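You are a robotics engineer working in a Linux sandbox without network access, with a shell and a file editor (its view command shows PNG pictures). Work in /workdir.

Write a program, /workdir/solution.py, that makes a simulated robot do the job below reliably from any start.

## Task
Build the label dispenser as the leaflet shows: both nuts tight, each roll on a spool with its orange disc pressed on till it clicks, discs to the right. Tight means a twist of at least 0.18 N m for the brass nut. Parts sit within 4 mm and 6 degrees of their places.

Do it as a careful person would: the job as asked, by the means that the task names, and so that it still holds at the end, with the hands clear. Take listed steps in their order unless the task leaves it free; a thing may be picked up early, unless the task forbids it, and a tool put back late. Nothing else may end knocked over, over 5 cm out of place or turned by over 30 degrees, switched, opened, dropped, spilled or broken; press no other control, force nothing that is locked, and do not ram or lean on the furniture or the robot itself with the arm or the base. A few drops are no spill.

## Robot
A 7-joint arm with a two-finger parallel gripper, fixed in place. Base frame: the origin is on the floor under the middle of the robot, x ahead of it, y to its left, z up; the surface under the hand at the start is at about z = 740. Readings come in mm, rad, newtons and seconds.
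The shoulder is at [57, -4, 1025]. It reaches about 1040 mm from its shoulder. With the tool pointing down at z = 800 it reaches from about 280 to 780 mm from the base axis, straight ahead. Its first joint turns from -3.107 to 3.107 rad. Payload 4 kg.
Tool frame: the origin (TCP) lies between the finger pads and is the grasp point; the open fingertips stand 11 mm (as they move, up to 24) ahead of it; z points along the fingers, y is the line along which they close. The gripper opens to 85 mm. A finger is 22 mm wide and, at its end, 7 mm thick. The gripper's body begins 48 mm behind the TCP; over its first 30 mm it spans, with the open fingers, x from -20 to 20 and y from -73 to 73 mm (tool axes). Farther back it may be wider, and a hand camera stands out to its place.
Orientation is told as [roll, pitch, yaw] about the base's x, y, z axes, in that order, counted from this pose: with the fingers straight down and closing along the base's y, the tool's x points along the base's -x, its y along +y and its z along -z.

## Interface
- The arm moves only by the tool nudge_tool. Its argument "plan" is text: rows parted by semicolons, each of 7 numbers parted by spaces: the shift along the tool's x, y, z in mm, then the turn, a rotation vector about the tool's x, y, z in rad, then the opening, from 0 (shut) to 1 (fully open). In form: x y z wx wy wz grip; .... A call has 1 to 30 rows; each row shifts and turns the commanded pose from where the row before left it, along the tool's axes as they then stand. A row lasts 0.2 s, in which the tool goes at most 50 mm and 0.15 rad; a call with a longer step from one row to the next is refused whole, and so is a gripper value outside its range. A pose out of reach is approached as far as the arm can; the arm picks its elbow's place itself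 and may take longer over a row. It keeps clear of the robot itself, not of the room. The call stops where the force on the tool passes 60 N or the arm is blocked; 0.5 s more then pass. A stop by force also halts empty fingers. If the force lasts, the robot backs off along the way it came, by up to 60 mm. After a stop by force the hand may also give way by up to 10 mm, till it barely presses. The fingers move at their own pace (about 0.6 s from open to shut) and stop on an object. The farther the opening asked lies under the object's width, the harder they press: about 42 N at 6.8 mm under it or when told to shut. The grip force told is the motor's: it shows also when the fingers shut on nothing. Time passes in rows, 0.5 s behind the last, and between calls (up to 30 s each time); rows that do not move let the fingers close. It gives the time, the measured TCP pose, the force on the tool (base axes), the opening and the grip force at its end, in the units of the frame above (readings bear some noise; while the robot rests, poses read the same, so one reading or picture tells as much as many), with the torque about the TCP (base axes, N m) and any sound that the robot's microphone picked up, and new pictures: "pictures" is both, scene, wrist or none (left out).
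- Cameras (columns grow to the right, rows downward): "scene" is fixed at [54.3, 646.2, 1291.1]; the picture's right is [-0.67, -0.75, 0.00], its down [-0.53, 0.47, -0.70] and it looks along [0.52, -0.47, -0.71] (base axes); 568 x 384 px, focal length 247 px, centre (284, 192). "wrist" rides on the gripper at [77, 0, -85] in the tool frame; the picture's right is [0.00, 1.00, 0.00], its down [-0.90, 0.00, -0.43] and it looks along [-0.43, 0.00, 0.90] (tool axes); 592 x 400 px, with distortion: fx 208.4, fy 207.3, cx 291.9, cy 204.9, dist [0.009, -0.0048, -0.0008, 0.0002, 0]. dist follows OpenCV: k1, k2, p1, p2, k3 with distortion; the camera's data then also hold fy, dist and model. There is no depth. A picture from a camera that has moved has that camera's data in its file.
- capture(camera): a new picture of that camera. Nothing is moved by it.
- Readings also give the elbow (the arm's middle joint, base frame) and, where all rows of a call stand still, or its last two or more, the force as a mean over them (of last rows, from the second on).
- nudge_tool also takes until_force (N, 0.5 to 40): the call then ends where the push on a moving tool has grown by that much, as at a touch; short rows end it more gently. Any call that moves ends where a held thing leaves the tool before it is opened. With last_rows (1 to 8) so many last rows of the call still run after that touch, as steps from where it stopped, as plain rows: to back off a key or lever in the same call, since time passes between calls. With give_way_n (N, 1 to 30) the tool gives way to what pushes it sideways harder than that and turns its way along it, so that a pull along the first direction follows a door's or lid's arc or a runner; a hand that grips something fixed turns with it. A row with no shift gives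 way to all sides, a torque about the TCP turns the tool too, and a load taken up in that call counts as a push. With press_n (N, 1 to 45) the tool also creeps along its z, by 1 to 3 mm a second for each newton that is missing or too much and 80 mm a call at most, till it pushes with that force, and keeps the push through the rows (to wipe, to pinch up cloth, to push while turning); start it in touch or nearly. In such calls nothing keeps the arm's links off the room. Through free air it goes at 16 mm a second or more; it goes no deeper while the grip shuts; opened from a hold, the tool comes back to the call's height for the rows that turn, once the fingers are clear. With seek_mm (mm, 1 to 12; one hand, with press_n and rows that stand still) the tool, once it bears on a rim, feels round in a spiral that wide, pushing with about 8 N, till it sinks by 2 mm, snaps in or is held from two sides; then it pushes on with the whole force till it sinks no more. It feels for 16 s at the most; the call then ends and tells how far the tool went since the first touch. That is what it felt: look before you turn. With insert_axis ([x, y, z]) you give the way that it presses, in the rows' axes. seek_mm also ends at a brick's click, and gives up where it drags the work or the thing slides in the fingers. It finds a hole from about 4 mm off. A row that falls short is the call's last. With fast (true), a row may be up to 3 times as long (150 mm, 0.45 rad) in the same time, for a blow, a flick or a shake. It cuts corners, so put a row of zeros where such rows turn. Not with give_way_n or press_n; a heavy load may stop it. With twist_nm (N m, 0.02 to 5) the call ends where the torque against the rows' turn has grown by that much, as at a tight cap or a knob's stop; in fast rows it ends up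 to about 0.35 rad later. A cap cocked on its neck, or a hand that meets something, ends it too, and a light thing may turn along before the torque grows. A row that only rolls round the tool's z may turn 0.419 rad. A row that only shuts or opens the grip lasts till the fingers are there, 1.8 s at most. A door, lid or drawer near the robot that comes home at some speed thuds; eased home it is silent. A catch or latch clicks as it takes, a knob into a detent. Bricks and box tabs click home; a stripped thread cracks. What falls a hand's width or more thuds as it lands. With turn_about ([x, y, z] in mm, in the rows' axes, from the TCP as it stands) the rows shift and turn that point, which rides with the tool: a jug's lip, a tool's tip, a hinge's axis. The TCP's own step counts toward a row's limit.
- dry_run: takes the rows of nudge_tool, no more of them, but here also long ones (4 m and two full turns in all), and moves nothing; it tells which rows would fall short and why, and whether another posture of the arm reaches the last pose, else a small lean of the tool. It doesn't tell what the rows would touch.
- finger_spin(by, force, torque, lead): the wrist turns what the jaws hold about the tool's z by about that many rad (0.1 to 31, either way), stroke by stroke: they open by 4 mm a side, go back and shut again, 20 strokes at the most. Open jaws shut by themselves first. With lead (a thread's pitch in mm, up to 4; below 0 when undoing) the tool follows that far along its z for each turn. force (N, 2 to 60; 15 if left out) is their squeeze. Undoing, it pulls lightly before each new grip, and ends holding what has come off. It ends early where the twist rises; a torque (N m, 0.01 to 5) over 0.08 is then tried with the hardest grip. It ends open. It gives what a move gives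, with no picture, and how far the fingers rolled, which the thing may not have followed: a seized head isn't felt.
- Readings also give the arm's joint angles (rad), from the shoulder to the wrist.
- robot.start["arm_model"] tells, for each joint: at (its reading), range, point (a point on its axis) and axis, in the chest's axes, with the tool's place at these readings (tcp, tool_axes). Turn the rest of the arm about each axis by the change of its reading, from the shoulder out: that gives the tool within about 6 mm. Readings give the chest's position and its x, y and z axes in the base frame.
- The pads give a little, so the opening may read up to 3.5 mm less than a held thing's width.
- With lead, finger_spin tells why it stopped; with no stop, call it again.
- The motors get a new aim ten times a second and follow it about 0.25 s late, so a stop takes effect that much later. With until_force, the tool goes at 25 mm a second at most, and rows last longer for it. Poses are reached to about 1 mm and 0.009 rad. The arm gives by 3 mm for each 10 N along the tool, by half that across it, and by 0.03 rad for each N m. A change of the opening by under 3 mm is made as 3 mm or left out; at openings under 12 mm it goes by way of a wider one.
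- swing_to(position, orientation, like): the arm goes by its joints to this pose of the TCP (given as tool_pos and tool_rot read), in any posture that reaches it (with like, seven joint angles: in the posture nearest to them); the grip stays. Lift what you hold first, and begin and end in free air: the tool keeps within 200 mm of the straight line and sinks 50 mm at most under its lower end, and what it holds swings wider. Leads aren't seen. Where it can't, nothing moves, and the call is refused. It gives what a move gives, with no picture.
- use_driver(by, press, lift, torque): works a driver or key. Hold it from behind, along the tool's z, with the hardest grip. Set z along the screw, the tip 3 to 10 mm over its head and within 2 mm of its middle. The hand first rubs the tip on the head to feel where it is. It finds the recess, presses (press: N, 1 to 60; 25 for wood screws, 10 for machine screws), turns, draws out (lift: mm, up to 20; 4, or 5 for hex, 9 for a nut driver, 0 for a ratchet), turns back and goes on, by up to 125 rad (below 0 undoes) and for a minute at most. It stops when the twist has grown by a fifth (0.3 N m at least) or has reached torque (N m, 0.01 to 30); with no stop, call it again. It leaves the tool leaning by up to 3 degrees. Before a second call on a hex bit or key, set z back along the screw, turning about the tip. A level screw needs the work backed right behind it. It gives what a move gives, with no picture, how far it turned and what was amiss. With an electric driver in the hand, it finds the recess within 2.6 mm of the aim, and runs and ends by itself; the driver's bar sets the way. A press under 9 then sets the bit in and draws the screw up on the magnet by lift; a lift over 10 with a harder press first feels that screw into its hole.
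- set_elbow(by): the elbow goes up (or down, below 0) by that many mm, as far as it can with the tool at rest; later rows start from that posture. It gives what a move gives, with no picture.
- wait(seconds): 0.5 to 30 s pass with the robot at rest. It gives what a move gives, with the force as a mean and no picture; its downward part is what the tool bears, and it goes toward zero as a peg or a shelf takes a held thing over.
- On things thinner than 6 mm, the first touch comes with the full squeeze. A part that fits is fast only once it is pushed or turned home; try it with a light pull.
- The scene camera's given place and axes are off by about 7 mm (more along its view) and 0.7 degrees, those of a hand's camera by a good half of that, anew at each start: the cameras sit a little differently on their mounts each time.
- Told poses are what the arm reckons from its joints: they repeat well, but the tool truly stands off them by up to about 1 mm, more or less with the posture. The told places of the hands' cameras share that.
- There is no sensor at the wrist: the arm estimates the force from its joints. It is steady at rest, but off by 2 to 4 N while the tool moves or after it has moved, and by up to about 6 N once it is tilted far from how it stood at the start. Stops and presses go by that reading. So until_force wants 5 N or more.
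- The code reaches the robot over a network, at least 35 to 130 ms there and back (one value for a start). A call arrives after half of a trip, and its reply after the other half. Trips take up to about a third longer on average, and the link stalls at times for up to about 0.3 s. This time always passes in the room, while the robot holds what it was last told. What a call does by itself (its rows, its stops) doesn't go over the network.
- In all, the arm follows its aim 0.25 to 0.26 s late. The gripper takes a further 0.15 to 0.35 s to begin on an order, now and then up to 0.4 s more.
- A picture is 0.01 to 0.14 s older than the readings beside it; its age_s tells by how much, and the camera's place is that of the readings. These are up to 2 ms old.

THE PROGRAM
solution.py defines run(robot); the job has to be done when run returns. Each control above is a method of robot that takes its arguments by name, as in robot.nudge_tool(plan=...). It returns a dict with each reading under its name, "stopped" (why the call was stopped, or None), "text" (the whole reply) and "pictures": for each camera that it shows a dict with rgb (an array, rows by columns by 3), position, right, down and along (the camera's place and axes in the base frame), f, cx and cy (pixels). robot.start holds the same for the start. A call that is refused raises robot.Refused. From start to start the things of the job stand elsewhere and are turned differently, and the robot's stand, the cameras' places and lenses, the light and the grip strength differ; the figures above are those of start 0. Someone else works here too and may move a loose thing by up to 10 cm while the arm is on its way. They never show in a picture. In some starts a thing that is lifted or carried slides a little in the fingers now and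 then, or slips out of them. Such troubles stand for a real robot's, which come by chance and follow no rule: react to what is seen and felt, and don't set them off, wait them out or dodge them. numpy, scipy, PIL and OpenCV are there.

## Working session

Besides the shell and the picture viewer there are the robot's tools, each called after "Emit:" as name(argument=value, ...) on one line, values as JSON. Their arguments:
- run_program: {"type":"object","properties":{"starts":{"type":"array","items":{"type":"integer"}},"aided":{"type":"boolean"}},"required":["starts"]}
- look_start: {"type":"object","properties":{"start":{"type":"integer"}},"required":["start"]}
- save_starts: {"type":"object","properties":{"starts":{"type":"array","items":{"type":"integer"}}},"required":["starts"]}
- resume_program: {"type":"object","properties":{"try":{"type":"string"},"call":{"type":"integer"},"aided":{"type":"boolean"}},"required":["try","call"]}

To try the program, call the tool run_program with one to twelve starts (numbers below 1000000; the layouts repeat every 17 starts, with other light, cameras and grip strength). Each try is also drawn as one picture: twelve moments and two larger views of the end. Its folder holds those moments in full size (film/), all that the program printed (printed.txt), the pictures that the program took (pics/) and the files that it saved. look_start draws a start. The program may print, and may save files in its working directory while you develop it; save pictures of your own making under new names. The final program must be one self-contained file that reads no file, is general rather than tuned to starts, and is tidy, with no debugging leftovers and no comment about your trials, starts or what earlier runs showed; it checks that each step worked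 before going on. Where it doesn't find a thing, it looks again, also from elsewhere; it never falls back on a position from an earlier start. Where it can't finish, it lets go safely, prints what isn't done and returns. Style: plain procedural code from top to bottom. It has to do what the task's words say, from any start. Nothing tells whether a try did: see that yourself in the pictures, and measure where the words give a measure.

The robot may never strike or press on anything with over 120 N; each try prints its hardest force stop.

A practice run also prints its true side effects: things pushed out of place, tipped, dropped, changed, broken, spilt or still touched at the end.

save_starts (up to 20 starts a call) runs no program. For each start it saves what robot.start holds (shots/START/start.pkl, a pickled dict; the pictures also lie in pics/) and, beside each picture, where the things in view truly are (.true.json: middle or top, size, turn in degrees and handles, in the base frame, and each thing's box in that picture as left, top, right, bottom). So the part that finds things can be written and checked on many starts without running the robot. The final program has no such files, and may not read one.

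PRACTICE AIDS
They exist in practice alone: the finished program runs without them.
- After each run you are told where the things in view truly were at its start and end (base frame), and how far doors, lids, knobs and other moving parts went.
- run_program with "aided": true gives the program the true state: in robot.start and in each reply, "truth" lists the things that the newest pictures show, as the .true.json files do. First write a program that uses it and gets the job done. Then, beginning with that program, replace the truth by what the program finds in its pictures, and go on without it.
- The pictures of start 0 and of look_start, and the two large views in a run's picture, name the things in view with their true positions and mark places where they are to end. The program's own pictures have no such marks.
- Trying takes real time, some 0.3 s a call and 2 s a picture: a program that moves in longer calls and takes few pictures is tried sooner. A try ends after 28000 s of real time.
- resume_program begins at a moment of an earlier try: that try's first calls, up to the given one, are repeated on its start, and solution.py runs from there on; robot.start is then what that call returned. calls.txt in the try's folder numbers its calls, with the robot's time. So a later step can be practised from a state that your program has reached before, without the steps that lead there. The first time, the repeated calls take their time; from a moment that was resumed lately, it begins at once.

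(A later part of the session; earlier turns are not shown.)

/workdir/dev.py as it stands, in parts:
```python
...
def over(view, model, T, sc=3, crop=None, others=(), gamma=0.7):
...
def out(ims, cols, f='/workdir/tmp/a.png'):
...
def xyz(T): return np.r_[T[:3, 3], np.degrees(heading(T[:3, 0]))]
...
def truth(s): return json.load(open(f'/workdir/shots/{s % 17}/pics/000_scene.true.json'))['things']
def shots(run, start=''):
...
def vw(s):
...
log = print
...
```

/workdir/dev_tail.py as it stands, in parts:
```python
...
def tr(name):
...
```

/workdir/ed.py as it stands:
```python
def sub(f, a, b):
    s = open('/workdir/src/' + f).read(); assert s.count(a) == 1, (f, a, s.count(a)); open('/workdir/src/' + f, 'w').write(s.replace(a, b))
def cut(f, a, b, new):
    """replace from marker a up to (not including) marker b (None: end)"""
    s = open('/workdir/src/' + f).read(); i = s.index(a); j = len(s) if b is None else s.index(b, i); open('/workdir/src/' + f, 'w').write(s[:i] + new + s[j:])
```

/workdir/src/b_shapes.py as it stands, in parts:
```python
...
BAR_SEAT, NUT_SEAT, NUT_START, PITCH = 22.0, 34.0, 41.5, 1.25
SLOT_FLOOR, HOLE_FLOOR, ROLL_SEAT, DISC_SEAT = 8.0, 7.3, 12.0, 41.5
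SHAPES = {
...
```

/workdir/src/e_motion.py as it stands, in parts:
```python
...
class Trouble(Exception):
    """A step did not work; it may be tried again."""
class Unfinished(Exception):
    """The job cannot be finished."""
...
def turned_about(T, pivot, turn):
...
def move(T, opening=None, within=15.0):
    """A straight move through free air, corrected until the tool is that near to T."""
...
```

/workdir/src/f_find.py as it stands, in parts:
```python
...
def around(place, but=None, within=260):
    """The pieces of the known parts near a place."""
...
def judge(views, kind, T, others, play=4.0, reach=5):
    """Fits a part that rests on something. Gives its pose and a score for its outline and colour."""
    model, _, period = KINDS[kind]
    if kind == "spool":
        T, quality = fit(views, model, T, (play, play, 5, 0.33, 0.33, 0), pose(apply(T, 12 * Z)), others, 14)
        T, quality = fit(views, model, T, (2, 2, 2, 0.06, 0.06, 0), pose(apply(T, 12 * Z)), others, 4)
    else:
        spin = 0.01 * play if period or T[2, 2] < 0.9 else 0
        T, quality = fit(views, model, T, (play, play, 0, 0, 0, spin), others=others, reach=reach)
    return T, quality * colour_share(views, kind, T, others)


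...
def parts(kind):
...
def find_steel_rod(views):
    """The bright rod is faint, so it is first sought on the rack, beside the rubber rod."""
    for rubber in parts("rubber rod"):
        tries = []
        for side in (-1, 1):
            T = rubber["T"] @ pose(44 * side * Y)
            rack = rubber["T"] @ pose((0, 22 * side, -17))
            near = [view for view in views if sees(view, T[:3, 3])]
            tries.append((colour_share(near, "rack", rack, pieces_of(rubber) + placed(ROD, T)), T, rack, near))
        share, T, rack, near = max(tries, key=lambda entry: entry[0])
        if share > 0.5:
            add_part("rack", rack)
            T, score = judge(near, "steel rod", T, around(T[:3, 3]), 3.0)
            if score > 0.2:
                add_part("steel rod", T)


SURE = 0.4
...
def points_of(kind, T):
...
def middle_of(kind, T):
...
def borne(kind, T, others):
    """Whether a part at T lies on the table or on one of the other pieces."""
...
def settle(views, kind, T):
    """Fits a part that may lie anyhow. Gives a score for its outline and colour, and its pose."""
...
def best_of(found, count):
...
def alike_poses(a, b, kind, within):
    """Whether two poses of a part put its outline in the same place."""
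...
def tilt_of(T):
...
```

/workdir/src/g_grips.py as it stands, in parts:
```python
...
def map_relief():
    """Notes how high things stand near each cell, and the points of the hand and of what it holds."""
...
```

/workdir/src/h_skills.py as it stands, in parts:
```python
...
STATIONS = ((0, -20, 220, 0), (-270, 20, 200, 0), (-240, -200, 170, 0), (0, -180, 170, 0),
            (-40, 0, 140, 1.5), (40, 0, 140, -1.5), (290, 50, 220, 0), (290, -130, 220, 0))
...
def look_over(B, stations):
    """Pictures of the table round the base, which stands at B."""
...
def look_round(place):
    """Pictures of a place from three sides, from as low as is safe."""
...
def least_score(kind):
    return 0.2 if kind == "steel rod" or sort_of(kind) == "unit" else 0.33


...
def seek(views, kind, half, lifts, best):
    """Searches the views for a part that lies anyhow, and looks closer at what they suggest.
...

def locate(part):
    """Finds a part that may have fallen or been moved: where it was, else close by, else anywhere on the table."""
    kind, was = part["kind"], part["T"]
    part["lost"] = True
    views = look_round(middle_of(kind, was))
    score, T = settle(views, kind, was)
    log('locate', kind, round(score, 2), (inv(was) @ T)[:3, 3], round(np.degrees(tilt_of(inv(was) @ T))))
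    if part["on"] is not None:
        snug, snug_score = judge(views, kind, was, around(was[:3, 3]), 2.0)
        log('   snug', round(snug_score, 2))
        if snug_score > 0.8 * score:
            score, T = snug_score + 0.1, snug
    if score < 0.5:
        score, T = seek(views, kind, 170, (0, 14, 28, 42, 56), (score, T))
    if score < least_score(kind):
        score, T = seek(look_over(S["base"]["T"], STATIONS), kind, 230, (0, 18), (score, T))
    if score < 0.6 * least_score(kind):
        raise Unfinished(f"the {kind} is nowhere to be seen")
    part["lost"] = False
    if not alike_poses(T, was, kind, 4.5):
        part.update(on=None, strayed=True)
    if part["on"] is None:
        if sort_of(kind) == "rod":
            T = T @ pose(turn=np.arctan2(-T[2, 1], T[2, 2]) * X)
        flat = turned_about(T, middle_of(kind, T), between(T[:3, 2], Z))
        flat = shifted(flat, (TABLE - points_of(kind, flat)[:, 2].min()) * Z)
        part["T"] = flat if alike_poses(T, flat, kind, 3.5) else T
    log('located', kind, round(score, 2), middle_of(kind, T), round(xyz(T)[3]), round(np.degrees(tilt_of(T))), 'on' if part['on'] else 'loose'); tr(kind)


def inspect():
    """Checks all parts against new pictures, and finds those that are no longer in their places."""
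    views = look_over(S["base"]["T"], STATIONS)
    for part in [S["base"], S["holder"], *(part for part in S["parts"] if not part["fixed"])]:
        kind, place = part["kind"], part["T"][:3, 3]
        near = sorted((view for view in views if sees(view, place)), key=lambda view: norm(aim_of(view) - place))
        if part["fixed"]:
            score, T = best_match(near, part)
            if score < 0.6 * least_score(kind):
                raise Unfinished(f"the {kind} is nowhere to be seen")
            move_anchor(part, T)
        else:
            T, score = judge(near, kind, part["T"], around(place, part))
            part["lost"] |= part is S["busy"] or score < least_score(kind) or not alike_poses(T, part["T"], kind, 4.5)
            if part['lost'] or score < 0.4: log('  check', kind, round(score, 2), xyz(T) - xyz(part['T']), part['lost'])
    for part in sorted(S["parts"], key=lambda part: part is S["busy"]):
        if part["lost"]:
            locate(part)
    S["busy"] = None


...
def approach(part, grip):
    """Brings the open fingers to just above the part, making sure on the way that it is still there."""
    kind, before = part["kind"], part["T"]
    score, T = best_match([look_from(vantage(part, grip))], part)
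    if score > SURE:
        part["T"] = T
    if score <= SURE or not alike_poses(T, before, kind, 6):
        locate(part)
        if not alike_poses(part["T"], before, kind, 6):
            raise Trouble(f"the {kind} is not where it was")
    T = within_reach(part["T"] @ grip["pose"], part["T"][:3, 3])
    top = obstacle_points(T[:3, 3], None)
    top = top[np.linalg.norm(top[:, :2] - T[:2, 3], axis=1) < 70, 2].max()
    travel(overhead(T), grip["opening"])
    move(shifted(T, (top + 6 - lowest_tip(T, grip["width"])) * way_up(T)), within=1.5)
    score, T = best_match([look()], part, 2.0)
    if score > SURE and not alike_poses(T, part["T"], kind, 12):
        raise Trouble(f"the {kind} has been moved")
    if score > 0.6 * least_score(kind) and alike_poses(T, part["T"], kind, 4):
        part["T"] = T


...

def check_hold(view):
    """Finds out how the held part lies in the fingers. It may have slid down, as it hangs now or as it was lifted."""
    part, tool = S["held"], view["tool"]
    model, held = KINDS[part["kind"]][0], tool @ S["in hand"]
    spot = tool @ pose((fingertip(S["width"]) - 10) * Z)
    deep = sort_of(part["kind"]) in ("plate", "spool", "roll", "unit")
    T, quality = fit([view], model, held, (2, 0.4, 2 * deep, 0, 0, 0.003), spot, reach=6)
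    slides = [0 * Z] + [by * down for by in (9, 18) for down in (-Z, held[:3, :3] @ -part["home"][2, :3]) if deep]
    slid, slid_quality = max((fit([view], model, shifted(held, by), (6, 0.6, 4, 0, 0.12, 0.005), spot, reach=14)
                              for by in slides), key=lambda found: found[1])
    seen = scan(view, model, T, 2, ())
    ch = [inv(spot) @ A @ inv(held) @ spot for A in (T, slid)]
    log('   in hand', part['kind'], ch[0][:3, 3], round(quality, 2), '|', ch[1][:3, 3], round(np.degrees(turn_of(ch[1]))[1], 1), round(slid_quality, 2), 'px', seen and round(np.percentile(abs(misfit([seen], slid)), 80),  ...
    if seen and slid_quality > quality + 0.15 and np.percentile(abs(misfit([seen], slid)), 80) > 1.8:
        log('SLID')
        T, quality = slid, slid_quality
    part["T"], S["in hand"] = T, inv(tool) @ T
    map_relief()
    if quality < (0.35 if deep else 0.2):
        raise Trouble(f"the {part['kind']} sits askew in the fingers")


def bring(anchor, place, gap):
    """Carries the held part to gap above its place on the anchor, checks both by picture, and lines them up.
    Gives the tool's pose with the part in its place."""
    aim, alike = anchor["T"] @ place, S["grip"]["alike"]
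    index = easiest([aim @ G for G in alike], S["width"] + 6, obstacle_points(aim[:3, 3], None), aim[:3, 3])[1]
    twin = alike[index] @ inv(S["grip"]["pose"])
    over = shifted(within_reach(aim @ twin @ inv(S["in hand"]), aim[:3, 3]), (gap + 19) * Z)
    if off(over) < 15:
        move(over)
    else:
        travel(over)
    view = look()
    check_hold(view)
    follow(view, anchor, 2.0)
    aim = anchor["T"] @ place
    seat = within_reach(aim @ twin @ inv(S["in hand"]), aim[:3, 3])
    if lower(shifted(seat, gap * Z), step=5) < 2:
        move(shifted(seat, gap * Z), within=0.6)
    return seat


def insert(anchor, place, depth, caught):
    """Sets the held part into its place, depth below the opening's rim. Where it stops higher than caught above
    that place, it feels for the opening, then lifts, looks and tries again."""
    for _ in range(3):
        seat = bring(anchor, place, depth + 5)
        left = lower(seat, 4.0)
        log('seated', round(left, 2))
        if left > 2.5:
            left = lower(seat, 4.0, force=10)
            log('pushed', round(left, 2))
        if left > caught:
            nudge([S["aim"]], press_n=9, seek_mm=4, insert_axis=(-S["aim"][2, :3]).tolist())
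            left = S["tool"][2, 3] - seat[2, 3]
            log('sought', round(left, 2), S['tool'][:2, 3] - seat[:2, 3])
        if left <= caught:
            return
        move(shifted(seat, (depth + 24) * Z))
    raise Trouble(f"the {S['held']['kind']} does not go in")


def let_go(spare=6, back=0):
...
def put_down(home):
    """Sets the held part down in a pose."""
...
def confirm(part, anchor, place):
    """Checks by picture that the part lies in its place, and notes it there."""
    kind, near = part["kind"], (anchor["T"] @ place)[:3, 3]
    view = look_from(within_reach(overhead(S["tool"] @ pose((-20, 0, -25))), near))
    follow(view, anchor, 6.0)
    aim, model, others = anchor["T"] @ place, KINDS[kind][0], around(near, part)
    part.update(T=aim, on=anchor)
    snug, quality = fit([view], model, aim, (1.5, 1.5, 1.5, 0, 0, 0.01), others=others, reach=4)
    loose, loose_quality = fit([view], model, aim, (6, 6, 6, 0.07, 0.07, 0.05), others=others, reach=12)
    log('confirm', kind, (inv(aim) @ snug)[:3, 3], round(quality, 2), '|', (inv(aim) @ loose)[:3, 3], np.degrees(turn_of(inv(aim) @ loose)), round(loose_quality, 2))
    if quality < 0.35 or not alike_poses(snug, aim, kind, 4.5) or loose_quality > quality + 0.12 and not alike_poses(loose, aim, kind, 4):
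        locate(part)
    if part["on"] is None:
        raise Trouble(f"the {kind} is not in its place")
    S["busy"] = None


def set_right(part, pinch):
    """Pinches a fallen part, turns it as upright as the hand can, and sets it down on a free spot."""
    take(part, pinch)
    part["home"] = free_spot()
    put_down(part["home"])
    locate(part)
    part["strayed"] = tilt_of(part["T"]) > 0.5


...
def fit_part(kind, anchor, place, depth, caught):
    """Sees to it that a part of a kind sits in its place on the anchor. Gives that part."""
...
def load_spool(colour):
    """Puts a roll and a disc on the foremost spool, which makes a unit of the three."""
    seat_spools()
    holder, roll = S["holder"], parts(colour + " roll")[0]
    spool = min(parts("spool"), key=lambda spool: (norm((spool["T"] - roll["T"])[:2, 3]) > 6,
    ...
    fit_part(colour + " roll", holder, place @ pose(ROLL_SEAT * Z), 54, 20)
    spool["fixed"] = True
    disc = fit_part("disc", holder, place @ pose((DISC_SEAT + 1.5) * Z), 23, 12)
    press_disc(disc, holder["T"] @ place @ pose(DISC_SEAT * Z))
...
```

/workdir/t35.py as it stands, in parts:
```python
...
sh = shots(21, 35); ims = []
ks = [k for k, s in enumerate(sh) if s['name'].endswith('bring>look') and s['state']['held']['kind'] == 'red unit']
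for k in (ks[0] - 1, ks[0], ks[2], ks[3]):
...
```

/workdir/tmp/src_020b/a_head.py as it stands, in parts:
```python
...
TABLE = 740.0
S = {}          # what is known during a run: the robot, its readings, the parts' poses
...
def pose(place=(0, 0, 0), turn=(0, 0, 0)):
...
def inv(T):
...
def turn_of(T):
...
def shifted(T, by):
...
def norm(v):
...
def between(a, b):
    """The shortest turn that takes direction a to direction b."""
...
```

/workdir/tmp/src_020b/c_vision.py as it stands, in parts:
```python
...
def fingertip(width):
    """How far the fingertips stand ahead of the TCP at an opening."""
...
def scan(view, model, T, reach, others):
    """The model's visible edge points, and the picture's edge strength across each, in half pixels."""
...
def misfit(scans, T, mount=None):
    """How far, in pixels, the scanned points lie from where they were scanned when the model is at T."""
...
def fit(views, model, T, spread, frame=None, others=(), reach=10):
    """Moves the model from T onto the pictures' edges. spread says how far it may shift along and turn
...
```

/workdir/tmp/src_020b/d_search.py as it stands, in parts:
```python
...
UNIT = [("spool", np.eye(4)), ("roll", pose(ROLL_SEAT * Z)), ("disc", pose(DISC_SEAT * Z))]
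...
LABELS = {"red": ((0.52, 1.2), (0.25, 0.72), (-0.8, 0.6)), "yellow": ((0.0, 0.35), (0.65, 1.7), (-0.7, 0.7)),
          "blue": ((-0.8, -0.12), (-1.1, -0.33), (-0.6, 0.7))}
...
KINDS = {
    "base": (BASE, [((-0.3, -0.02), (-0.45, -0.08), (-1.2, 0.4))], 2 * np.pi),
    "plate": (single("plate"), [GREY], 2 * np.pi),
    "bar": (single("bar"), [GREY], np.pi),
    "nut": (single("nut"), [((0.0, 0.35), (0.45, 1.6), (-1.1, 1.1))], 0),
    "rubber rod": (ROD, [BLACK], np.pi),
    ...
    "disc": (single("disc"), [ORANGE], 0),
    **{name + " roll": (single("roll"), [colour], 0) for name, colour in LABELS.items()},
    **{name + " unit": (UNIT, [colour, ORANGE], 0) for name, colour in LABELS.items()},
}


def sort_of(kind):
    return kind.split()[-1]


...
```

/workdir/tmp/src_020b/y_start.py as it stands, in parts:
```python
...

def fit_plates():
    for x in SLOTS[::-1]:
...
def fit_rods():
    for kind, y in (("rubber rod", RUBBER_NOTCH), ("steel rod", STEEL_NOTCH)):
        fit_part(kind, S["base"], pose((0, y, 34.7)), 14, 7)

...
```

View /workdir/tmp/a.png

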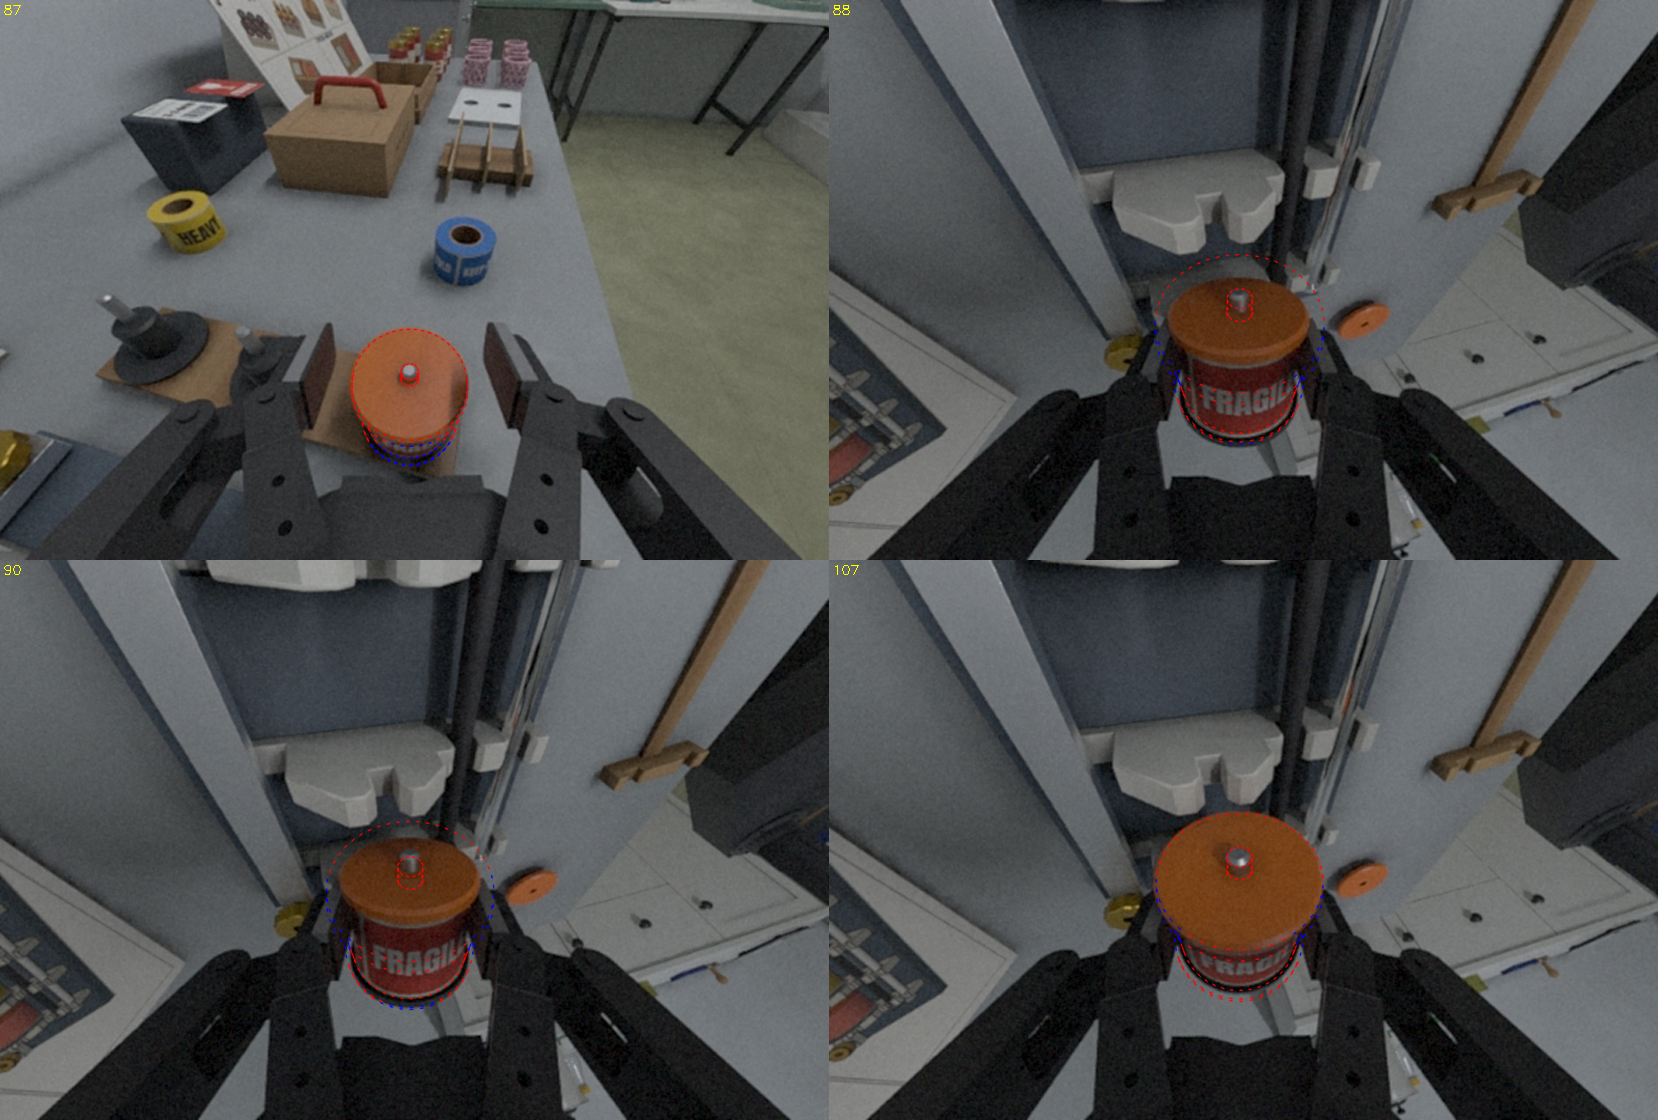

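```bash
cd /workdir; cat > t36.py <<'E'
from dev import *
for start in (35, 37, 38, 39, 40, 41, 42, 43, 45, 46, 47, 48):
    sh = shots(21, start); row = []
    s0 = [s for s in sh if s['state'].get('ground') is not None or s['name'].startswith('fit_plates')][0]
    S.update(s0['state']); rub, st = parts('rubber rod')[0]['T'], parts('steel rod')[0]['T']
    tr_ = [np.array(x['centre'], float) for x in truth(start) if 'steel rod' in x['name']][0]
    guess = min((rub @ pose(44 * k * Y) for k in (-1, 1)), key=lambda T: norm(T[:3, 3] - tr_))
    e = lambda T: (T[:3, :3].T @ (T[:3, 3] - tr_))[:2]
    took = [s for s in sh if s['name'].endswith('bring>look') and s['state']['held']['kind'] == 'steel rod'][0]
    after = sh[sh.index(took) + 1] if False else None
    print(start, 'from rubber', e(guess), 'survey', e(st), 'taken', e(took['state']['held']['home']))
E
python t36.py; grep -h -A3 "in hand steel\|in hand rubber" runs/021_*/log.txt | grep "in hand" | sed 's/   in hand//' | cut -c1-90;  grep -h "again steel" runs/021_*/log.txt | awk '{print $NF}' | tr '\n' ' '; echo; grep -h "confirm steel" runs/021_*/log.txt | cut -c18-50 | tr '\n' ' '
```

```text
35 from rubber [-0.09 -0.25] survey [-0.64 -0.29] taken [0.19 1.07]
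37 from rubber [0.69 0.43] survey [ 0.55 -0.16] taken [0.41 1.28]
38 from rubber [0.41 0.67] survey [-0.11  0.26] taken [2.69 0.14]
39 from rubber [-0.09 -0.04] survey [-0.2  -0.31] taken [ 0.15 -0.25]
40 from rubber [0.66 0.18] survey [ 0.77 -0.14] taken [-0.11 -0.65]
41 from rubber [-1.43  0.21] survey [-1.32  0.17] taken [-2.19  0.25]
42 from rubber [ 0.87 -0.28] survey [ 1.87 -0.61] taken [-0.45 -0.05]
43 from rubber [0.17 0.28] survey [-0.08  1.86] taken [8.57 5.62]
45 from rubber [-0.33 -0.54] survey [-0.43 -0.45] taken [-0.39  0.19]
46 from rubber [ 0.48 -0.67] survey [ 0.21 -2.19] taken [-0.23  0.53]
47 from rubber [0.18 1.12] survey [-0.15  0.53] taken [-0.95  2.19]
48 from rubber [ 0.18 -0.54] survey [-0.14 -1.31] taken [-0.08 -0.09]
 rubber rod [ 1.1  -0.15  0.  ] 0.66 | [ 0.69 -0.23 -0.54] 0.2 0.69 px 0.1
 steel rod [-2.52  0.06  0.  ] 0.48 | [ 1.13 -0.13  0.3 ] -2.6 0.48 px 1.8
 rubber rod [ 0.3  -0.09 -0.  ] 0.7 | [ 0.43 -0.18  2.65] 0.6 0.73 px 0.2
 steel rod [-1.    0.02  0.  ] 0.54 | [ 0.69 -0.46  4.46] -0.1 0.55 px 1.0
 rubber rod [ 0.52  0.26 -0.  ] 0.66 | [0.2  0.31 1.49] 0.7 0.72 px 0.1
 steel rod [-0.87  0.27  0.  ] 0.5 | [8.78 0.4  4.68] -4.2 0.6 px 7.4
 rubber rod [-0.33  0.16  0.  ] 0.72 | [-1.46  0.24  2.29] 1.8 0.72 px 0.2
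 steel rod [-0.96  0.31 -0.  ] 0.52 | [-3.13  0.45  3.39] 0.4 0.45 px 4.3
 rubber rod [-0.31  0.    0.  ] 0.73 | [-0.71  0.02  1.74] 0.9 0.77 px 0.1
 steel rod [ 0.25  0.03 -0.  ] 0.7 | [1.65 0.17 4.11] -0.0 0.59 px 0.5
 rubber rod [ 1.02  0.29 -0.  ] 0.72 | [0.31 0.27 0.35] 0.8 0.67 px 0.1
 steel rod [-2.12 -0.   -0.  ] 0.44 | [-0.32 -0.39  7.42] 0.2 0.51 px 0.9
 rubber rod [ 0.55 -0.61 -0.  ] 0.72 | [-0.19 -0.78  4.01] 1.9 0.73 px 0.3
 steel rod [ 0.53 -0.61  0.  ] 0.44 | [ 5.38 -0.84  6.96] -2.4 0.56 px 1.4
 rubber rod [-0.6   0.37  0.  ] 0.62 | [-2.21  0.5   2.97] 2.5 0.61 px 0.3
 steel rod [-0.29  0.11 -0.  ] 0.57 | [-3.13  0.19  3.99] 4.1 0.55 px 0.5
 rubber rod [-0.21  0.2  -0.  ] 0.63 | [-1.13  0.26  3.8 ] 2.0 0.68 px 0.3
 steel rod [-0.55  0.22  0.  ] 0.59 | [-4.05  0.21  3.5 ] 0.9 0.46 px 6.3
 rubber rod [-0.09 -0.3   0.  ] 0.59 | [-0.31 -0.57  3.38] 0.9 0.63 px 0.4
 steel rod [ 0.33 -0.39 -0.  ] 0.53 | [ 1.59 -0.84  6.3 ] 0.6 0.56 px 0.6
 rubber rod [ 0.21 -0.36  0.  ] 0.67 | [-0.1  -0.45  2.12] 0.9 0.69 px 0.1
 steel rod [-0.78 -0.21 -0.  ] 0.36 | [ 0.33 -0.19  4.77] -3.3 0.45 px 5.9
 rubber rod [-0.54 -0.19 -0.  ] 0.73 | [-1.55 -0.28  2.5 ] 1.7 0.73 px 0.2
 steel rod [-0.12 -0.41  0.  ] 0.59 | [ 0.46 -0.73  7.8 ] 1.7 0.58 px 0.7
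0.25 0.53 0.44 0.37 0.46 0.39 0.45 0.42 0.38 0.39 0.4 0.53 0.53 0.5 0.33 0.26 0.29 0.4 0.38 0.37 0.34 0.36 0.4 0.43 0.51 
 [ 1.23 -0.61 -1.84] 0.52 | [-1.4  [-0.68 -0.15 -0.41] 0.44 | [-9.1  [ 1.15 -0.69 -2.18] 0.51 | [ 1.2  [ 0.71 -0.52 -1.21] 0.53 | [ -5.  [-0.24 -0.67 -0.37] 0.43 | [ 5.5  [-2.37 -1.59 -0.28] 0.45 | [-6.8  [-1.23 -0.94 -0.49] 0.49 | [-10.  [ 0.57  0.84 -1.85] 0.51 | [-2.6  [-0.42 -0.49 -1.15] 0.47 | [-2.4  [-1.01 -1.33  0.29] 0.49 | [-6.4  [-0.79 -0.89 -0.85] 0.54 | [ 6.1  [-0.54 -0.92 -0.58] 0.43 | [-7.8 
```

```bash
cd /workdir; cat > e2.py <<'E'
from ed import *
sub('f_find.py', '''    model, _, period = KINDS[kind]
    if kind == "spool":''', '''    model, _, period = KINDS[kind]
    if kind == FAINT:
        play /= 4
    if kind == "spool":''')
sub('d_search.py', '''def sort_of(kind):''', '''FAINT = "steel rod"     # it mirrors what is around it, so its fits are rough and its scores low


def sort_of(kind):''')
sub('d_search.py', '''for name, colour in LABELS.items()},
}


FAINT''', '''for name, colour in LABELS.items()},
}
FAINT''')
sub('h_skills.py', 'return 0.2 if kind == "steel rod" or', 'return 0.2 if kind == FAINT or')
sub('f_find.py', '"""The bright rod is faint, so it is first sought on the rack, beside the rubber rod."""', '"""The faint rod is first sought on the rack, beside the rubber rod."""')
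cut('h_skills.py', 'def locate(part):', 'def inspect', '''def locate(part):
    """Seeks a part that may have fallen or been moved: where it was, else close by, else anywhere on the table.
    Tells whether it was seen."""
    kind, was = part["kind"], part["T"]
    part["lost"] = True
    views, others = look_round(middle_of(kind, was)), around(was[:3, 3])
    score, T = settle(views, kind, was)
    log('locate', kind, round(score, 2), (inv(was) @ T)[:3, 3], round(np.degrees(tilt_of(inv(was) @ T))))
    if part["on"] is not None or kind == FAINT and borne(kind, was, others):
        snug, snug_score = judge(views, kind, was, others, 2.0)
        log('   snug', round(snug_score, 2))
        if snug_score > 0.8 * score:
            score, T = snug_score + 0.1, snug
    if score < 0.5:
        score, T = seek(views, kind, 170, (0, 14, 28, 42, 56), (score, T))
    if score < least_score(kind):
        score, T = seek(look_over(S["base"]["T"], STATIONS), kind, 230, (0, 18), (score, T))
    part["lost"] = False
    if score < 0.6 * least_score(kind):
        log('UNSEEN', kind)
        return False
    if not alike_poses(T, was, kind, 4.5):
        part.update(on=None, strayed=True)
    if part["on"] is None:
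        if sort_of(kind) == "rod":
            T = T @ pose(turn=np.arctan2(-T[2, 1], T[2, 2]) * X)
        flat = turned_about(T, middle_of(kind, T), between(T[:3, 2], Z))
        flat = shifted(flat, (TABLE - points_of(kind, flat)[:, 2].min()) * Z)
        part["T"] = flat if alike_poses(T, flat, kind, 3.5) else T
    log('located', kind, round(score, 2), middle_of(kind, T), round(xyz(T)[3]), round(np.degrees(tilt_of(T))), 'on' if part['on'] else 'loose'); tr(kind)
    return True


def find(part):
    if not locate(part):
        raise Unfinished(f"the {part['kind']} is nowhere to be seen")


''')
sub('h_skills.py', '''    """Checks all parts against new pictures, and finds those that are no longer in their places."""''',
 '''    """Checks all parts against new pictures, and seeks those that are no longer in their places.
    Gives those that were not seen: another part may cover them for now."""''')
sub('h_skills.py', '''    for part in sorted(S["parts"], key=lambda part: part is S["busy"]):
        if part["lost"]:
            locate(part)
    S["busy"] = None
''', '''    lost = sorted((part for part in S["parts"] if part["lost"]), key=lambda part: part is S["busy"])
    unseen = [part for part in lost if not locate(part)]
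    S["busy"] = None
    return unseen
''')
sub('h_skills.py', '''    if score > SURE:
        part["T"] = T
    if score <= SURE or not alike_poses(T, before, kind, 6):
        locate(part)
''', '''    seen = score > (least_score(kind) if kind == FAINT else SURE)
    if seen:
        part["T"] = T
    if not seen or not alike_poses(T, before, kind, 6):
        find(part)
''')
sub('h_skills.py', '''not alike_poses(loose, aim, kind, 4):
        locate(part)''', '''not alike_poses(loose, aim, kind, 4):
        find(part)''')
sub('h_skills.py', '''    put_down(part["home"])
    locate(part)''', '''    put_down(part["home"])
    find(part)''')
sub('y_start.py', '''    inspect()
    for part in S["parts"]:''', '''    for part in inspect():
        find(part)
    for part in S["parts"]:''')
cut('h_skills.py', 'def check_hold', 'def bring', '''def check_hold(view):
    """Finds out how the held part lies in the fingers. A tall part may have swung round between them, or slid down
    as it hangs now or as it was lifted."""
    part, tool = S["held"], view["tool"]
    model, held = KINDS[part["kind"]][0], tool @ S["in hand"]
    spot = tool @ pose((fingertip(S["width"]) - 10) * Z)
    tall, play = sort_of(part["kind"]) in ("plate", "spool", "roll", "unit"), 0.5 if part["kind"] == FAINT else 2
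    T, quality = fit([view], model, held, (play, 0.4, play * tall, 0, 0, 0.003), spot, reach=6)
    starts = [held]
    if tall:
        starts += [shifted(held, by * down) for by in (9, 18) for down in (-Z, held[:3, :3] @ -part["home"][2, :3])]
        starts += [turned_about(held, spot[:3, 3], angle * tool[:3, 1]) for angle in (-0.5, -0.25, 0.25, 0.5)]
    slid, slid_quality = max((fit([view], model, start, (3 * play, 0.6, 2 * play, 0, 0.06 * play, 0.005), spot, reach=14)
                              for start in starts), key=lambda found: found[1])
    seen = scan(view, model, T, 2, ())
    ch = [inv(spot) @ A @ inv(held) @ spot for A in (T, slid)]
    log('   in hand', part['kind'], ch[0][:3, 3], round(quality, 2), '|', ch[1][:3, 3], round(np.degrees(turn_of(ch[1]))[1], 1), round(slid_quality, 2), 'px', seen and round(np.percentile(abs(misfit([seen], slid)), 80), 1))
    if seen and slid_quality > quality + 0.15 and np.percentile(abs(misfit([seen], slid)), 80) > 1.8:
        log('SLID')
        T, quality = slid, slid_quality
    part["T"], S["in hand"] = T, inv(tool) @ T
    map_relief()
    if quality < (0.35 if tall else 0.2):
        raise Trouble(f"the {part['kind']} sits askew in the fingers")


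''')
sub('h_skills.py', '''    for _ in range(3):
        seat = bring''', '''    for aside in (6, -12, 6):
        seat = bring''')
sub('h_skills.py', '''        move(shifted(seat, (depth + 24) * Z))
''', '''        move(shifted(seat, (depth + 24) * Z))
        if sort_of(S["held"]["kind"]) == "rod":     # one of its heads may have met an end plate
            S["in hand"] = S["in hand"] @ pose(aside * X)
''')
sub('y_start.py', 'pose((0, y, 34.7)), 14, 7)', 'pose((0, y, 34.7)), 14, 2.5)')
sub('h_skills.py', '''    spool["fixed"] = True
    disc = fit_part("disc", holder, place @ pose((DISC_SEAT + 1.5) * Z), 23, 12)''', '''    spool["fixed"] = roll["fixed"] = True
    disc = fit_part("disc", holder, place @ pose((DISC_SEAT + 1.5) * Z), 23, 5)''')
E
python e2.py; cat > t34.py <<'E'
from dev import *
import dev
from multiprocessing import Pool
lines = []; dev.log = lambda *a: lines.append(a); dev.map_relief = lambda: None
def go(start):
    o = []
    for k, s in enumerate(shots(21, start)):
        if s['name'].endswith('bring>look'):
            S.update(s['state']); v = vw(s); lines.clear()
            try: check_hold(v)
            except Trouble as t: lines.append((str(t),))
            if len(lines) > 1 or lines[0][7] > lines[0][3] + 0.12: o.append(' '.join(map(str, (start, k, *lines[0][1:], *[l[0] for l in lines[1:]]))))
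    return o
cv2.setNumThreads(0)
for o in Pool(4).map(go, (35, 37, 38, 39, 40, 41, 42, 43, 45, 46, 47, 48)): print('\n'.join(o))
E
time OMP_NUM_THREADS=1 python t34.py
```

```text
40 67 red unit [-0.74 -0.45  2.7 ] 0.53 | [-0.83 -0.42  2.71] -0.6 0.66 px 0.5
41 92 blue unit [ 0.34 -0.17  2.43] 0.53 | [-0.48 -0.28  5.83] 2.9 0.69 px 5.0 SLID
42 80 red unit [-0.85 -0.76  2.42] 0.55 | [-0.95 -0.77  2.33] -0.6 0.68 px 0.5
42 92 yellow unit [-0.57 -0.91  1.98] 0.56 | [-0.81 -0.96  2.26] -0.8 0.73 px 0.8
43 11 plate [ 1.9   0.49 -0.81] 0.38 | [1.19 0.46 4.64] 1.9 0.76 px 7.7 SLID
43 15 plate [1.22 0.44 1.36] 0.51 | [0.95 0.46 4.4 ] 0.9 0.75 px 4.0 SLID
45 64 red unit [-0.5   0.29  2.38] 0.55 | [-1.19  0.19  5.51] 2.7 0.68 px 4.8
46 122 spool [-0.03 -0.28  1.76] 0.61 | [ 0.47 -0.27  1.06] -1.1 0.82 px 1.1


real	0m13.748s
user	0m26.024s
sys	0m0.677s
```

```bash
cd /workdir; cat > t35.py <<'E'
from dev import *
ims = []
sh = shots(21, 35); s = sh[88]; S.update(s['state']); v = vw(s); tool = v['tool']; held = tool @ S['in hand']
spot = tool @ pose((fingertip(S["width"]) - 10) * Z); res = []
for a in np.arange(-0.8, 0.81, 0.2):
    for dx in (-8, 0, 8):
        for dz in (0, 8, 16):
            T, q = fit([v], UNIT, spot @ pose((dx, 0, dz), a * Y) @ inv(spot) @ held, (6, 0.6, 4, 0, 0.12, 0.005), spot, reach=14)
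            res.append((q, T))
res = best_of(res, 5)
for q, T in res: c = inv(spot) @ T @ inv(held) @ spot; print(round(q, 2), c[:3, 3], np.degrees(turn_of(c)))
ims.append(over(v, UNIT, res[0][1], 4, (500, 520)))
for st, k in ((41, 92), (45, 64)):
    s = shots(21, st)[k]; S.update(s['state']); v = vw(s); ims.append(over(v, UNIT, v['tool'] @ S['in hand'], 4, (560, 520)))
out(ims, 3)
E
python t35.py
```

```text
0.61 [-13.81  -0.17  11.  ] [ -0.01 -21.04  -0.03]
0.57 [-13.55  -0.1    9.19] [  0.   -14.57   0.03]
0.52 [-17.09  -0.26  18.17] [  0.   -18.16  -0.02]
0.49 [-12.34  -0.08   6.47] [-0.   -6.3   0.08]
0.48 [-12.34  -0.08   6.43] [ 0.01 -6.34  0.08]
```

View /workdir/tmp/a.png

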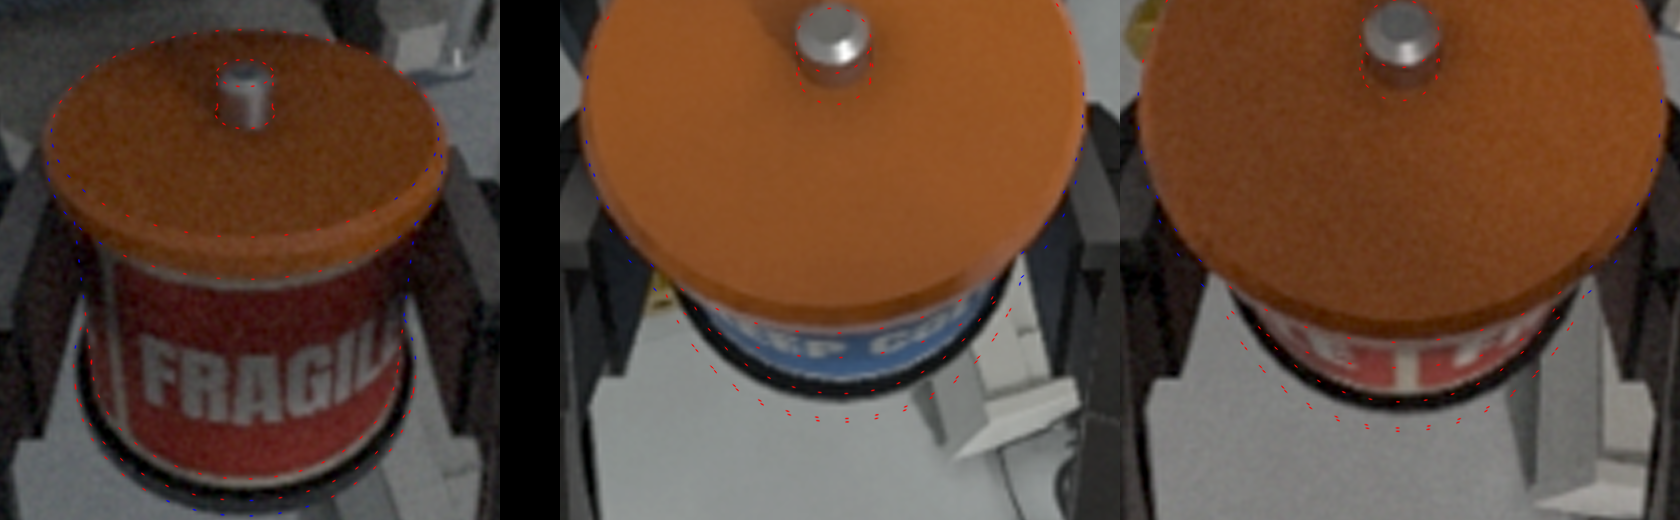

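```bash
cd /workdir; python - <<'E'
from ed import *
sub('h_skills.py', '''        starts += [turned_about(held, spot[:3, 3], angle * tool[:3, 1]) for angle in (-0.5, -0.25, 0.25, 0.5)]
''', '''        starts = [turned_about(start, spot[:3, 3], angle * tool[:3, 1]) for start in starts for angle in (0, -0.35, 0.35)]
''')
E
time OMP_NUM_THREADS=1 python t34.py | grep -v '^$'; ./mk.sh
```

```text
35 88 red unit [-1.83 -0.26 -0.96] 0.42 | [-13.55  -0.07   9.21] -14.6 0.62 px 11.8 SLID
40 67 red unit [-0.74 -0.45  2.7 ] 0.53 | [-0.83 -0.42  2.71] -0.6 0.66 px 0.5
41 92 blue unit [ 0.34 -0.17  2.43] 0.53 | [-0.48 -0.28  5.83] 2.9 0.69 px 5.0 SLID
42 80 red unit [-0.85 -0.76  2.42] 0.55 | [-0.95 -0.77  2.33] -0.6 0.68 px 0.5
42 92 yellow unit [-0.57 -0.91  1.98] 0.56 | [-0.81 -0.96  2.26] -0.8 0.73 px 0.8
43 11 plate [ 1.9   0.49 -0.81] 0.38 | [1.19 0.46 4.64] 1.9 0.76 px 7.7 SLID
43 15 plate [1.22 0.44 1.36] 0.51 | [0.95 0.46 4.4 ] 0.9 0.75 px 4.0 SLID
45 64 red unit [-0.5   0.29  2.38] 0.55 | [-1.19  0.19  5.51] 2.7 0.68 px 4.8
46 122 spool [-0.03 -0.28  1.76] 0.61 | [ 0.47 -0.27  1.06] -1.1 0.82 px 1.1
1845 solution.py
real	0m19.706s
user	0m37.982s
sys	0m0.583s
```

```bash
cd /workdir; for f in runs/021_*/log.txt; do grep -v '^#' $f | awk '/^take /{t=($0 ~ /unit/); tl=$NF} t&&/in hand/{printf "%s %s", tl, $0} t&&/^seated/{printf " %s", $0} t&&/^confirm/{print " C", $4, $5, $6, $7, $8}' | sed 's/in hand [a-z]* unit//; s/  */ /g' | cut -c1-130; done | head -36
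```

```text
66 [-1.97 -0.22 -0.9 ] 0.46 | [-11.73 -0.05 4.64] -0.4 0.44 px 9.7 seated 40.1966 in hand red unit [-0.74 0.01 0.49] 0.38 | [-9.63
58 [-0.01 0.21 3.35] 0.68 | [0.15 0.21 3.09] 0.8 0.66 px 0.8 seated -1.56 C [-0.38 0.3 1.63] 0.49 |
58 [0.18 0.21 2.99] 0.69 | [0.25 0.22 2.88] 0.6 0.68 px 0.7 seated -1.23 C [-0.29 0.56 1.35] 0.5 |
66 [-1.95 -0.18 1.64] 0.69 | [-1.84 -0.22 1.5 ] 0.5 0.7 px 0.4 seated -0.35 C [-1.77 0.6 0.58] 0.51 |
58 [-0.47 -0.47 2.39] 0.67 | [-0.38 -0.42 2.3 ] 0.3 0.71 px 0.3 seated -0.86 C [ 0.94 -0.08 1.21] 0.55
58 [-0.48 -0.3 3.39] 0.66 | [-0.44 -0.28 3.32] 0.2 0.72 px 0.3 seated -0.98 C [0.14 0.2 1.87] 0.51 |
66 [-0.81 0.12 1.37] 0.64 | [-0.79 -0.05 1.48] 0.7 0.71 px 0.7 seated -0.87 C [-1.29 0.01 -0.31] 0.52 |
58 [-0.77 0.47 2.01] 0.66 | [-0.79 0.39 2.18] 0.3 0.67 px 0.3 seated -1.1 C [1.31 0.58 0.02] 0.53 |
62 [-0.27 0.33 2.15] 0.66 | [-0.22 0.25 2.44] 0.7 0.66 px 0.8 seated -0.66 C [-0.13 0.38 1.21] 0.59 |
62 [-1.68 0.13 2.22] 0.69 | [-1.45 0.19 2.03] 0.8 0.67 px 0.8 seated -1.38 C [-0.98 0.64 -0.14] 0.57 |
58 [-1.52 0.42 1.69] 0.69 | [-1.39 0.51 1.68] 0.5 0.7 px 0.4 seated -1.04 C [1.54 0.4 0.77] 0.49 |
58 [-2.12 -0.07 2.76] 0.61 | [-3.66 0.15 7.12] 1.5 0.63 px 4.5 seated -1.63 C [1.22 0.55 1.08] 0.47 |
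62 [-1.39 -0.3 2.74] 0.6 | [-1.23 -0.37 2.64] 0.7 0.7 px 0.8 seated -1.1 C [-0.87 0.13 -0.15] 0.54 |
58 [-1.11 0.09 2.52] 0.68 | [-0.81 0.04 2.26] 1.2 0.7 px 1.5 seated -0.92 C [0.49 1.09 1.83] 0.5 |
58 [-0.95 -0.09 2.54] 0.64 | [-0.76 -0.1 2.33] 1.2 0.7 px 1.6 seated -1.12 C [ 0.13 -0.13 2.3 ]
66 [-0.81 0.14 1.47] 0.59 | [-0.66 0.08 1.28] 0.7 0.63 px 0.7 seated -0.97 C [-1.79 -0.81 -0.48] 0.49 |
62 [-0.45 0.31 2.24] 0.67 | [-0.26 0.26 1.97] 0.6 0.7 px 0.6 seated -1.24 C [ 0.05 -0.54 1.7 ]
62 [-0.28 -0.06 2.44] 0.64 | [-0.1 -0.05 2.22] 0.7 0.72 px 0.8 seated -1.06 C [ 0.01 -0.57 0.71] 0.59
66 [-1.47 -0.61 2.22] 0.62 | [-1.36 -0.7 2.2 ] 0.6 0.71 px 0.5 seated -0.29 C [-2.71 -0.21 1.39] 0.47 |
58 [-1.37 -0.88 2.35] 0.7 | [-1.3 -0.89 2.3 ] 0.2 0.72 px 0.2 seated -0.92 C [ 0.38 -0.37 1.98] 0.47
62 [-1.02 -0.7 1.61] 0.62 | [-1.44 -0.56 4.92] 4.4 0.62 px 5.5 seated -0.44 C [-0.79 -0.94 1.98] 0.52 |
66 [-0.37 0.16 2.58] 0.67 | [-0.2 0.19 2.25] 0.8 0.75 px 0.9 seated -1.25 C [-0.86 0.26 1.84] 0.54 |
58 [-0.42 0.5 3.3 ] 0.74 | [-0.33 0.53 3.23] 0.5 0.69 px 0.5 seated -1.64 C [ 0.44 -0.33 1.5 ]
58 [-0.51 0.57 3.01] 0.64 | [-0.31 0.65 2.8 ] 0.7 0.62 px 0.8 seated -1.46 C [-0.29 0.15 2.18] 0.55 |
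62 [-1.18 0.26 2.62] 0.64 | [-1.13 0.28 2.59] 0.2 0.65 px 0.2 seated -1.24 C [-1. 0.4 -0.48] 0.49 |
66 [-1.69 -0.47 2.57] 0.64 | [-1.55 -0.51 2.38] 0.7 0.7 px 0.7 seated -1.1 C [-2.11 -0.41 1.98] 0.5 |
58 [-0.82 -0.55 2.54] 0.67 | [-0.6 -0.57 2.49] 0.7 0.67 px 0.6 seated -1.19 C [0.09 0.22 1.9 ] 0.47
58 [-0.87 -0.43 2.4 ] 0.68 | [-0.74 -0.4 2.33] 0.3 0.68 px 0.2 seated -1.21 C [-1.89 -0.42 0.54] 0.43 |
58 [-1.57 -0.31 1.49] 0.71 | [-1.41 -0.35 1.44] 0.6 0.68 px 0.5 seated -1.14 C [-0.27 -0.4 -0.32] 0.49 |
58 [-1.22 -0.56 1.92] 0.71 | [-1.26 -0.76 2.05] 0.5 0.7 px 0.5 seated -1.24 C [ 0.74 -0.6 1.62] 0.47
58 [-1.28 -0.55 2.39] 0.69 | [-1.16 -0.56 2.42] 0.7 0.66 px 0.5 seated -1.42 C [-0.02 -0.36 1.83] 0.49 |
66 [-0.99 -0.44 2.26] 0.64 | [-0.92 -0.47 2.22] 0.4 0.67 px 0.4 seated -0.89 C [-2.3 0.03 1.4 ] 0.54
62 [-0.88 -0.15 2.41] 0.66 | [-2.51 -0.53 8.83] 3.8 0.68 px 8.4 seated -1.11 C [-0.77 -0.27 2.2 ] 0.6
62 [-0.9 -0.32 1.77] 0.64 | [-0.85 -0.28 1.79] 0.5 0.69 px 0.4 seated -0.97 C [-0.62 -0.67 1.14] 0.58 |
```

```bash
cd /workdir; cat > t37.py <<'E'
from dev import *
from multiprocessing import Pool
cv2.setNumThreads(0)
cases = []
for start in (37, 38, 39, 40, 41, 42, 43, 46, 47, 48):
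    sh = shots(21, start)
    for k, s in enumerate(sh):
        if s['name'].endswith('bring>look') and sort_of(s['state']['held']['kind']) == 'unit': cases.append((s, sh[k-1], sh[k+1]))
def go(p):
    seat, rs = p; model = [("spool", np.eye(4)), ("roll", pose(rs * Z)), ("disc", pose(seat * Z))]; rows = []
    for s, b, c in cases:
        S.update(s['state']); v = vw(s); tool = v['tool']; held = tool @ S['in hand']; spot = tool @ pose((fingertip(S["width"]) - 10) * Z)
        T, q = fit([v], model, shifted(held, -Z), (3, 0.5, 3, 0, 0.03, 0.003), spot, reach=8); ch = inv(spot) @ T @ inv(held) @ spot
        home = S['held']['home']; T2, q2 = fit([vw(b)], model, home, (2, 2, 0, 0, 0, 0), reach=5)
        rows.append((*ch[:3, 3], np.degrees(turn_of(ch))[1], q, *(tool[:3, :3].T @ (T2 - home)[:3, 3]) * 0 + np.linalg.norm((T2 - home)[:3, 3]), q2))
    A = np.array(rows)[:, [0, 1, 2, 3, 4, 5, 8]]; return p, A.mean(0), A.std(0)
for r in Pool(4).map(go, [(41.5, 12), (40.7, 12), (40, 12), (42.2, 12), (40.7, 11.5), (39.3, 11.5)]): print(*r)
E
OMP_NUM_THREADS=1 python t37.py
```

```text
(41.5, 12) [-0.36 -0.21  2.1  -0.01  0.64  0.54  0.65] [0.55 0.4  0.63 0.82 0.04 0.16 0.07]
(40.7, 12) [ 0.38 -0.2   1.6  -0.05  0.62  0.64  0.59] [0.58 0.41 0.69 0.89 0.04 0.24 0.08]
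(40, 12) [ 1.   -0.18  1.23 -0.15  0.61  0.8   0.54] [0.63 0.4  0.63 0.92 0.05 0.42 0.07]
(42.2, 12) [-1.11 -0.25  2.66 -0.29  0.68  0.43  0.68] [0.56 0.39 0.49 0.39 0.03 0.12 0.07]
(40.7, 11.5) [ 0.36 -0.21  1.63 -0.14  0.63  0.64  0.59] [0.54 0.4  0.65 0.87 0.03 0.25 0.08]
(39.3, 11.5) [ 1.54 -0.17  1.   -0.6   0.62  0.91  0.5 ] [0.55 0.4  0.45 0.46 0.04 0.56 0.06]
```

```bash
cd /workdir; python - <<'E'
from ed import *
sub('b_shapes.py', '8.0, 7.3, 12.0, 41.5', '8.0, 7.3, 12.0, 42.2')
sub('h_skills.py', '(DISC_SEAT + 1.5)', '(DISC_SEAT + 1.2)')
cut('h_skills.py', '    T, quality = fit([view], model, held, (play', '    seen = scan(view', '''    snug, loose = (play, 0.4, play * tall, 0, 0.01 * tall, 0.003), (3 * play, 0.6, 2 * play, 0, 0.06 * play, 0.005)
    starts = [held]
    if tall:
        starts += [shifted(held, by * down) for by in (9, 18) for down in (-Z, held[:3, :3] @ -part["home"][2, :3])]
        starts = [turned_about(start, spot[:3, 3], angle * tool[:3, 1]) for start in starts for angle in (0, -0.35, 0.35)]
    slid = max((fit([view], model, start, loose, spot, reach=14) for start in starts), key=lambda found: found[1])[0]
    slid, slid_quality = fit([view], model, slid, loose, spot, reach=8)
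    T, quality = fit([view], model, held, snug, spot, reach=8)
''')
E
cat > t34.py <<'E'
from dev import *
import dev
from multiprocessing import Pool
lines = []; dev.log = lambda *a: lines.append(a); dev.map_relief = lambda: None
def go(start):
    o = []; rows = []
    for k, s in enumerate(shots(21, start)):
        if s['name'].endswith('bring>look'):
            S.update(s['state']); v = vw(s); lines.clear()
            try: check_hold(v)
            except Trouble as t: lines.append((str(t),))
            a = lines[0]
            if len(lines) > 1 or a[7] > a[3] + 0.1 and a[9] > 1.8: o.append(' '.join(map(str, (start, k, *a[1:], *[l[0] for l in lines[1:]]))))
            else: rows.append((sort_of(a[1]), *a[2], a[3]))
    return o, rows
cv2.setNumThreads(0); R = []
for o, rows in Pool(4).map(go, (35, 37, 38, 39, 40, 41, 42, 43, 45, 46, 47, 48)): print('\n'.join(o)); R += rows
for k in {r[0] for r in R}: A = np.array([r[1:] for r in R if r[0] == k]); print(k, A.mean(0), A.std(0), A[:, 3].min())
E
OMP_NUM_THREADS=1 python t34.py | grep -v '^$'
```

```text
35 88 red unit [-1.72 -0.27 -1.05] 0.44 | [-14.22  -0.15   9.96] -18.8 0.58 px 12.7
43 11 plate [2.2  0.38 2.52] 0.5 | [1.19 0.5  4.63] 1.9 0.76 px 3.4 SLID
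43 15 plate [-2.12  0.46  0.76] 0.55 | [0.97 0.47 4.43] 0.8 0.73 px 9.5 SLID
45 64 red unit [-1.31  0.28  2.99] 0.6 | [-1.72  0.35  5.86] 2.8 0.71 px 5.0
bar [ 0.37 -0.06  0.    0.85] [0.3  0.3  0.   0.06] 0.74
rod [-0.1  -0.04  0.    0.6 ] [0.56 0.28 0.   0.1 ] 0.42
plate [ 0.18 -0.02  0.21  0.78] [0.72 0.28 0.35 0.04] 0.61
nut [ 0.28 -0.06  0.    0.67] [0.48 0.3  0.   0.08] 0.52
disc [-0.73 -0.09  0.    0.87] [0.6  0.31 0.   0.05] 0.7
unit [-1.1  -0.2   2.63  0.67] [0.69 0.38 0.57 0.07] 0.4
spool [-0.11 -0.06  1.24  0.67] [1.   0.25 1.32 0.08] 0.57
roll [ 0.53 -0.08 -0.01  0.86] [0.61 0.31 0.23 0.05] 0.7
```

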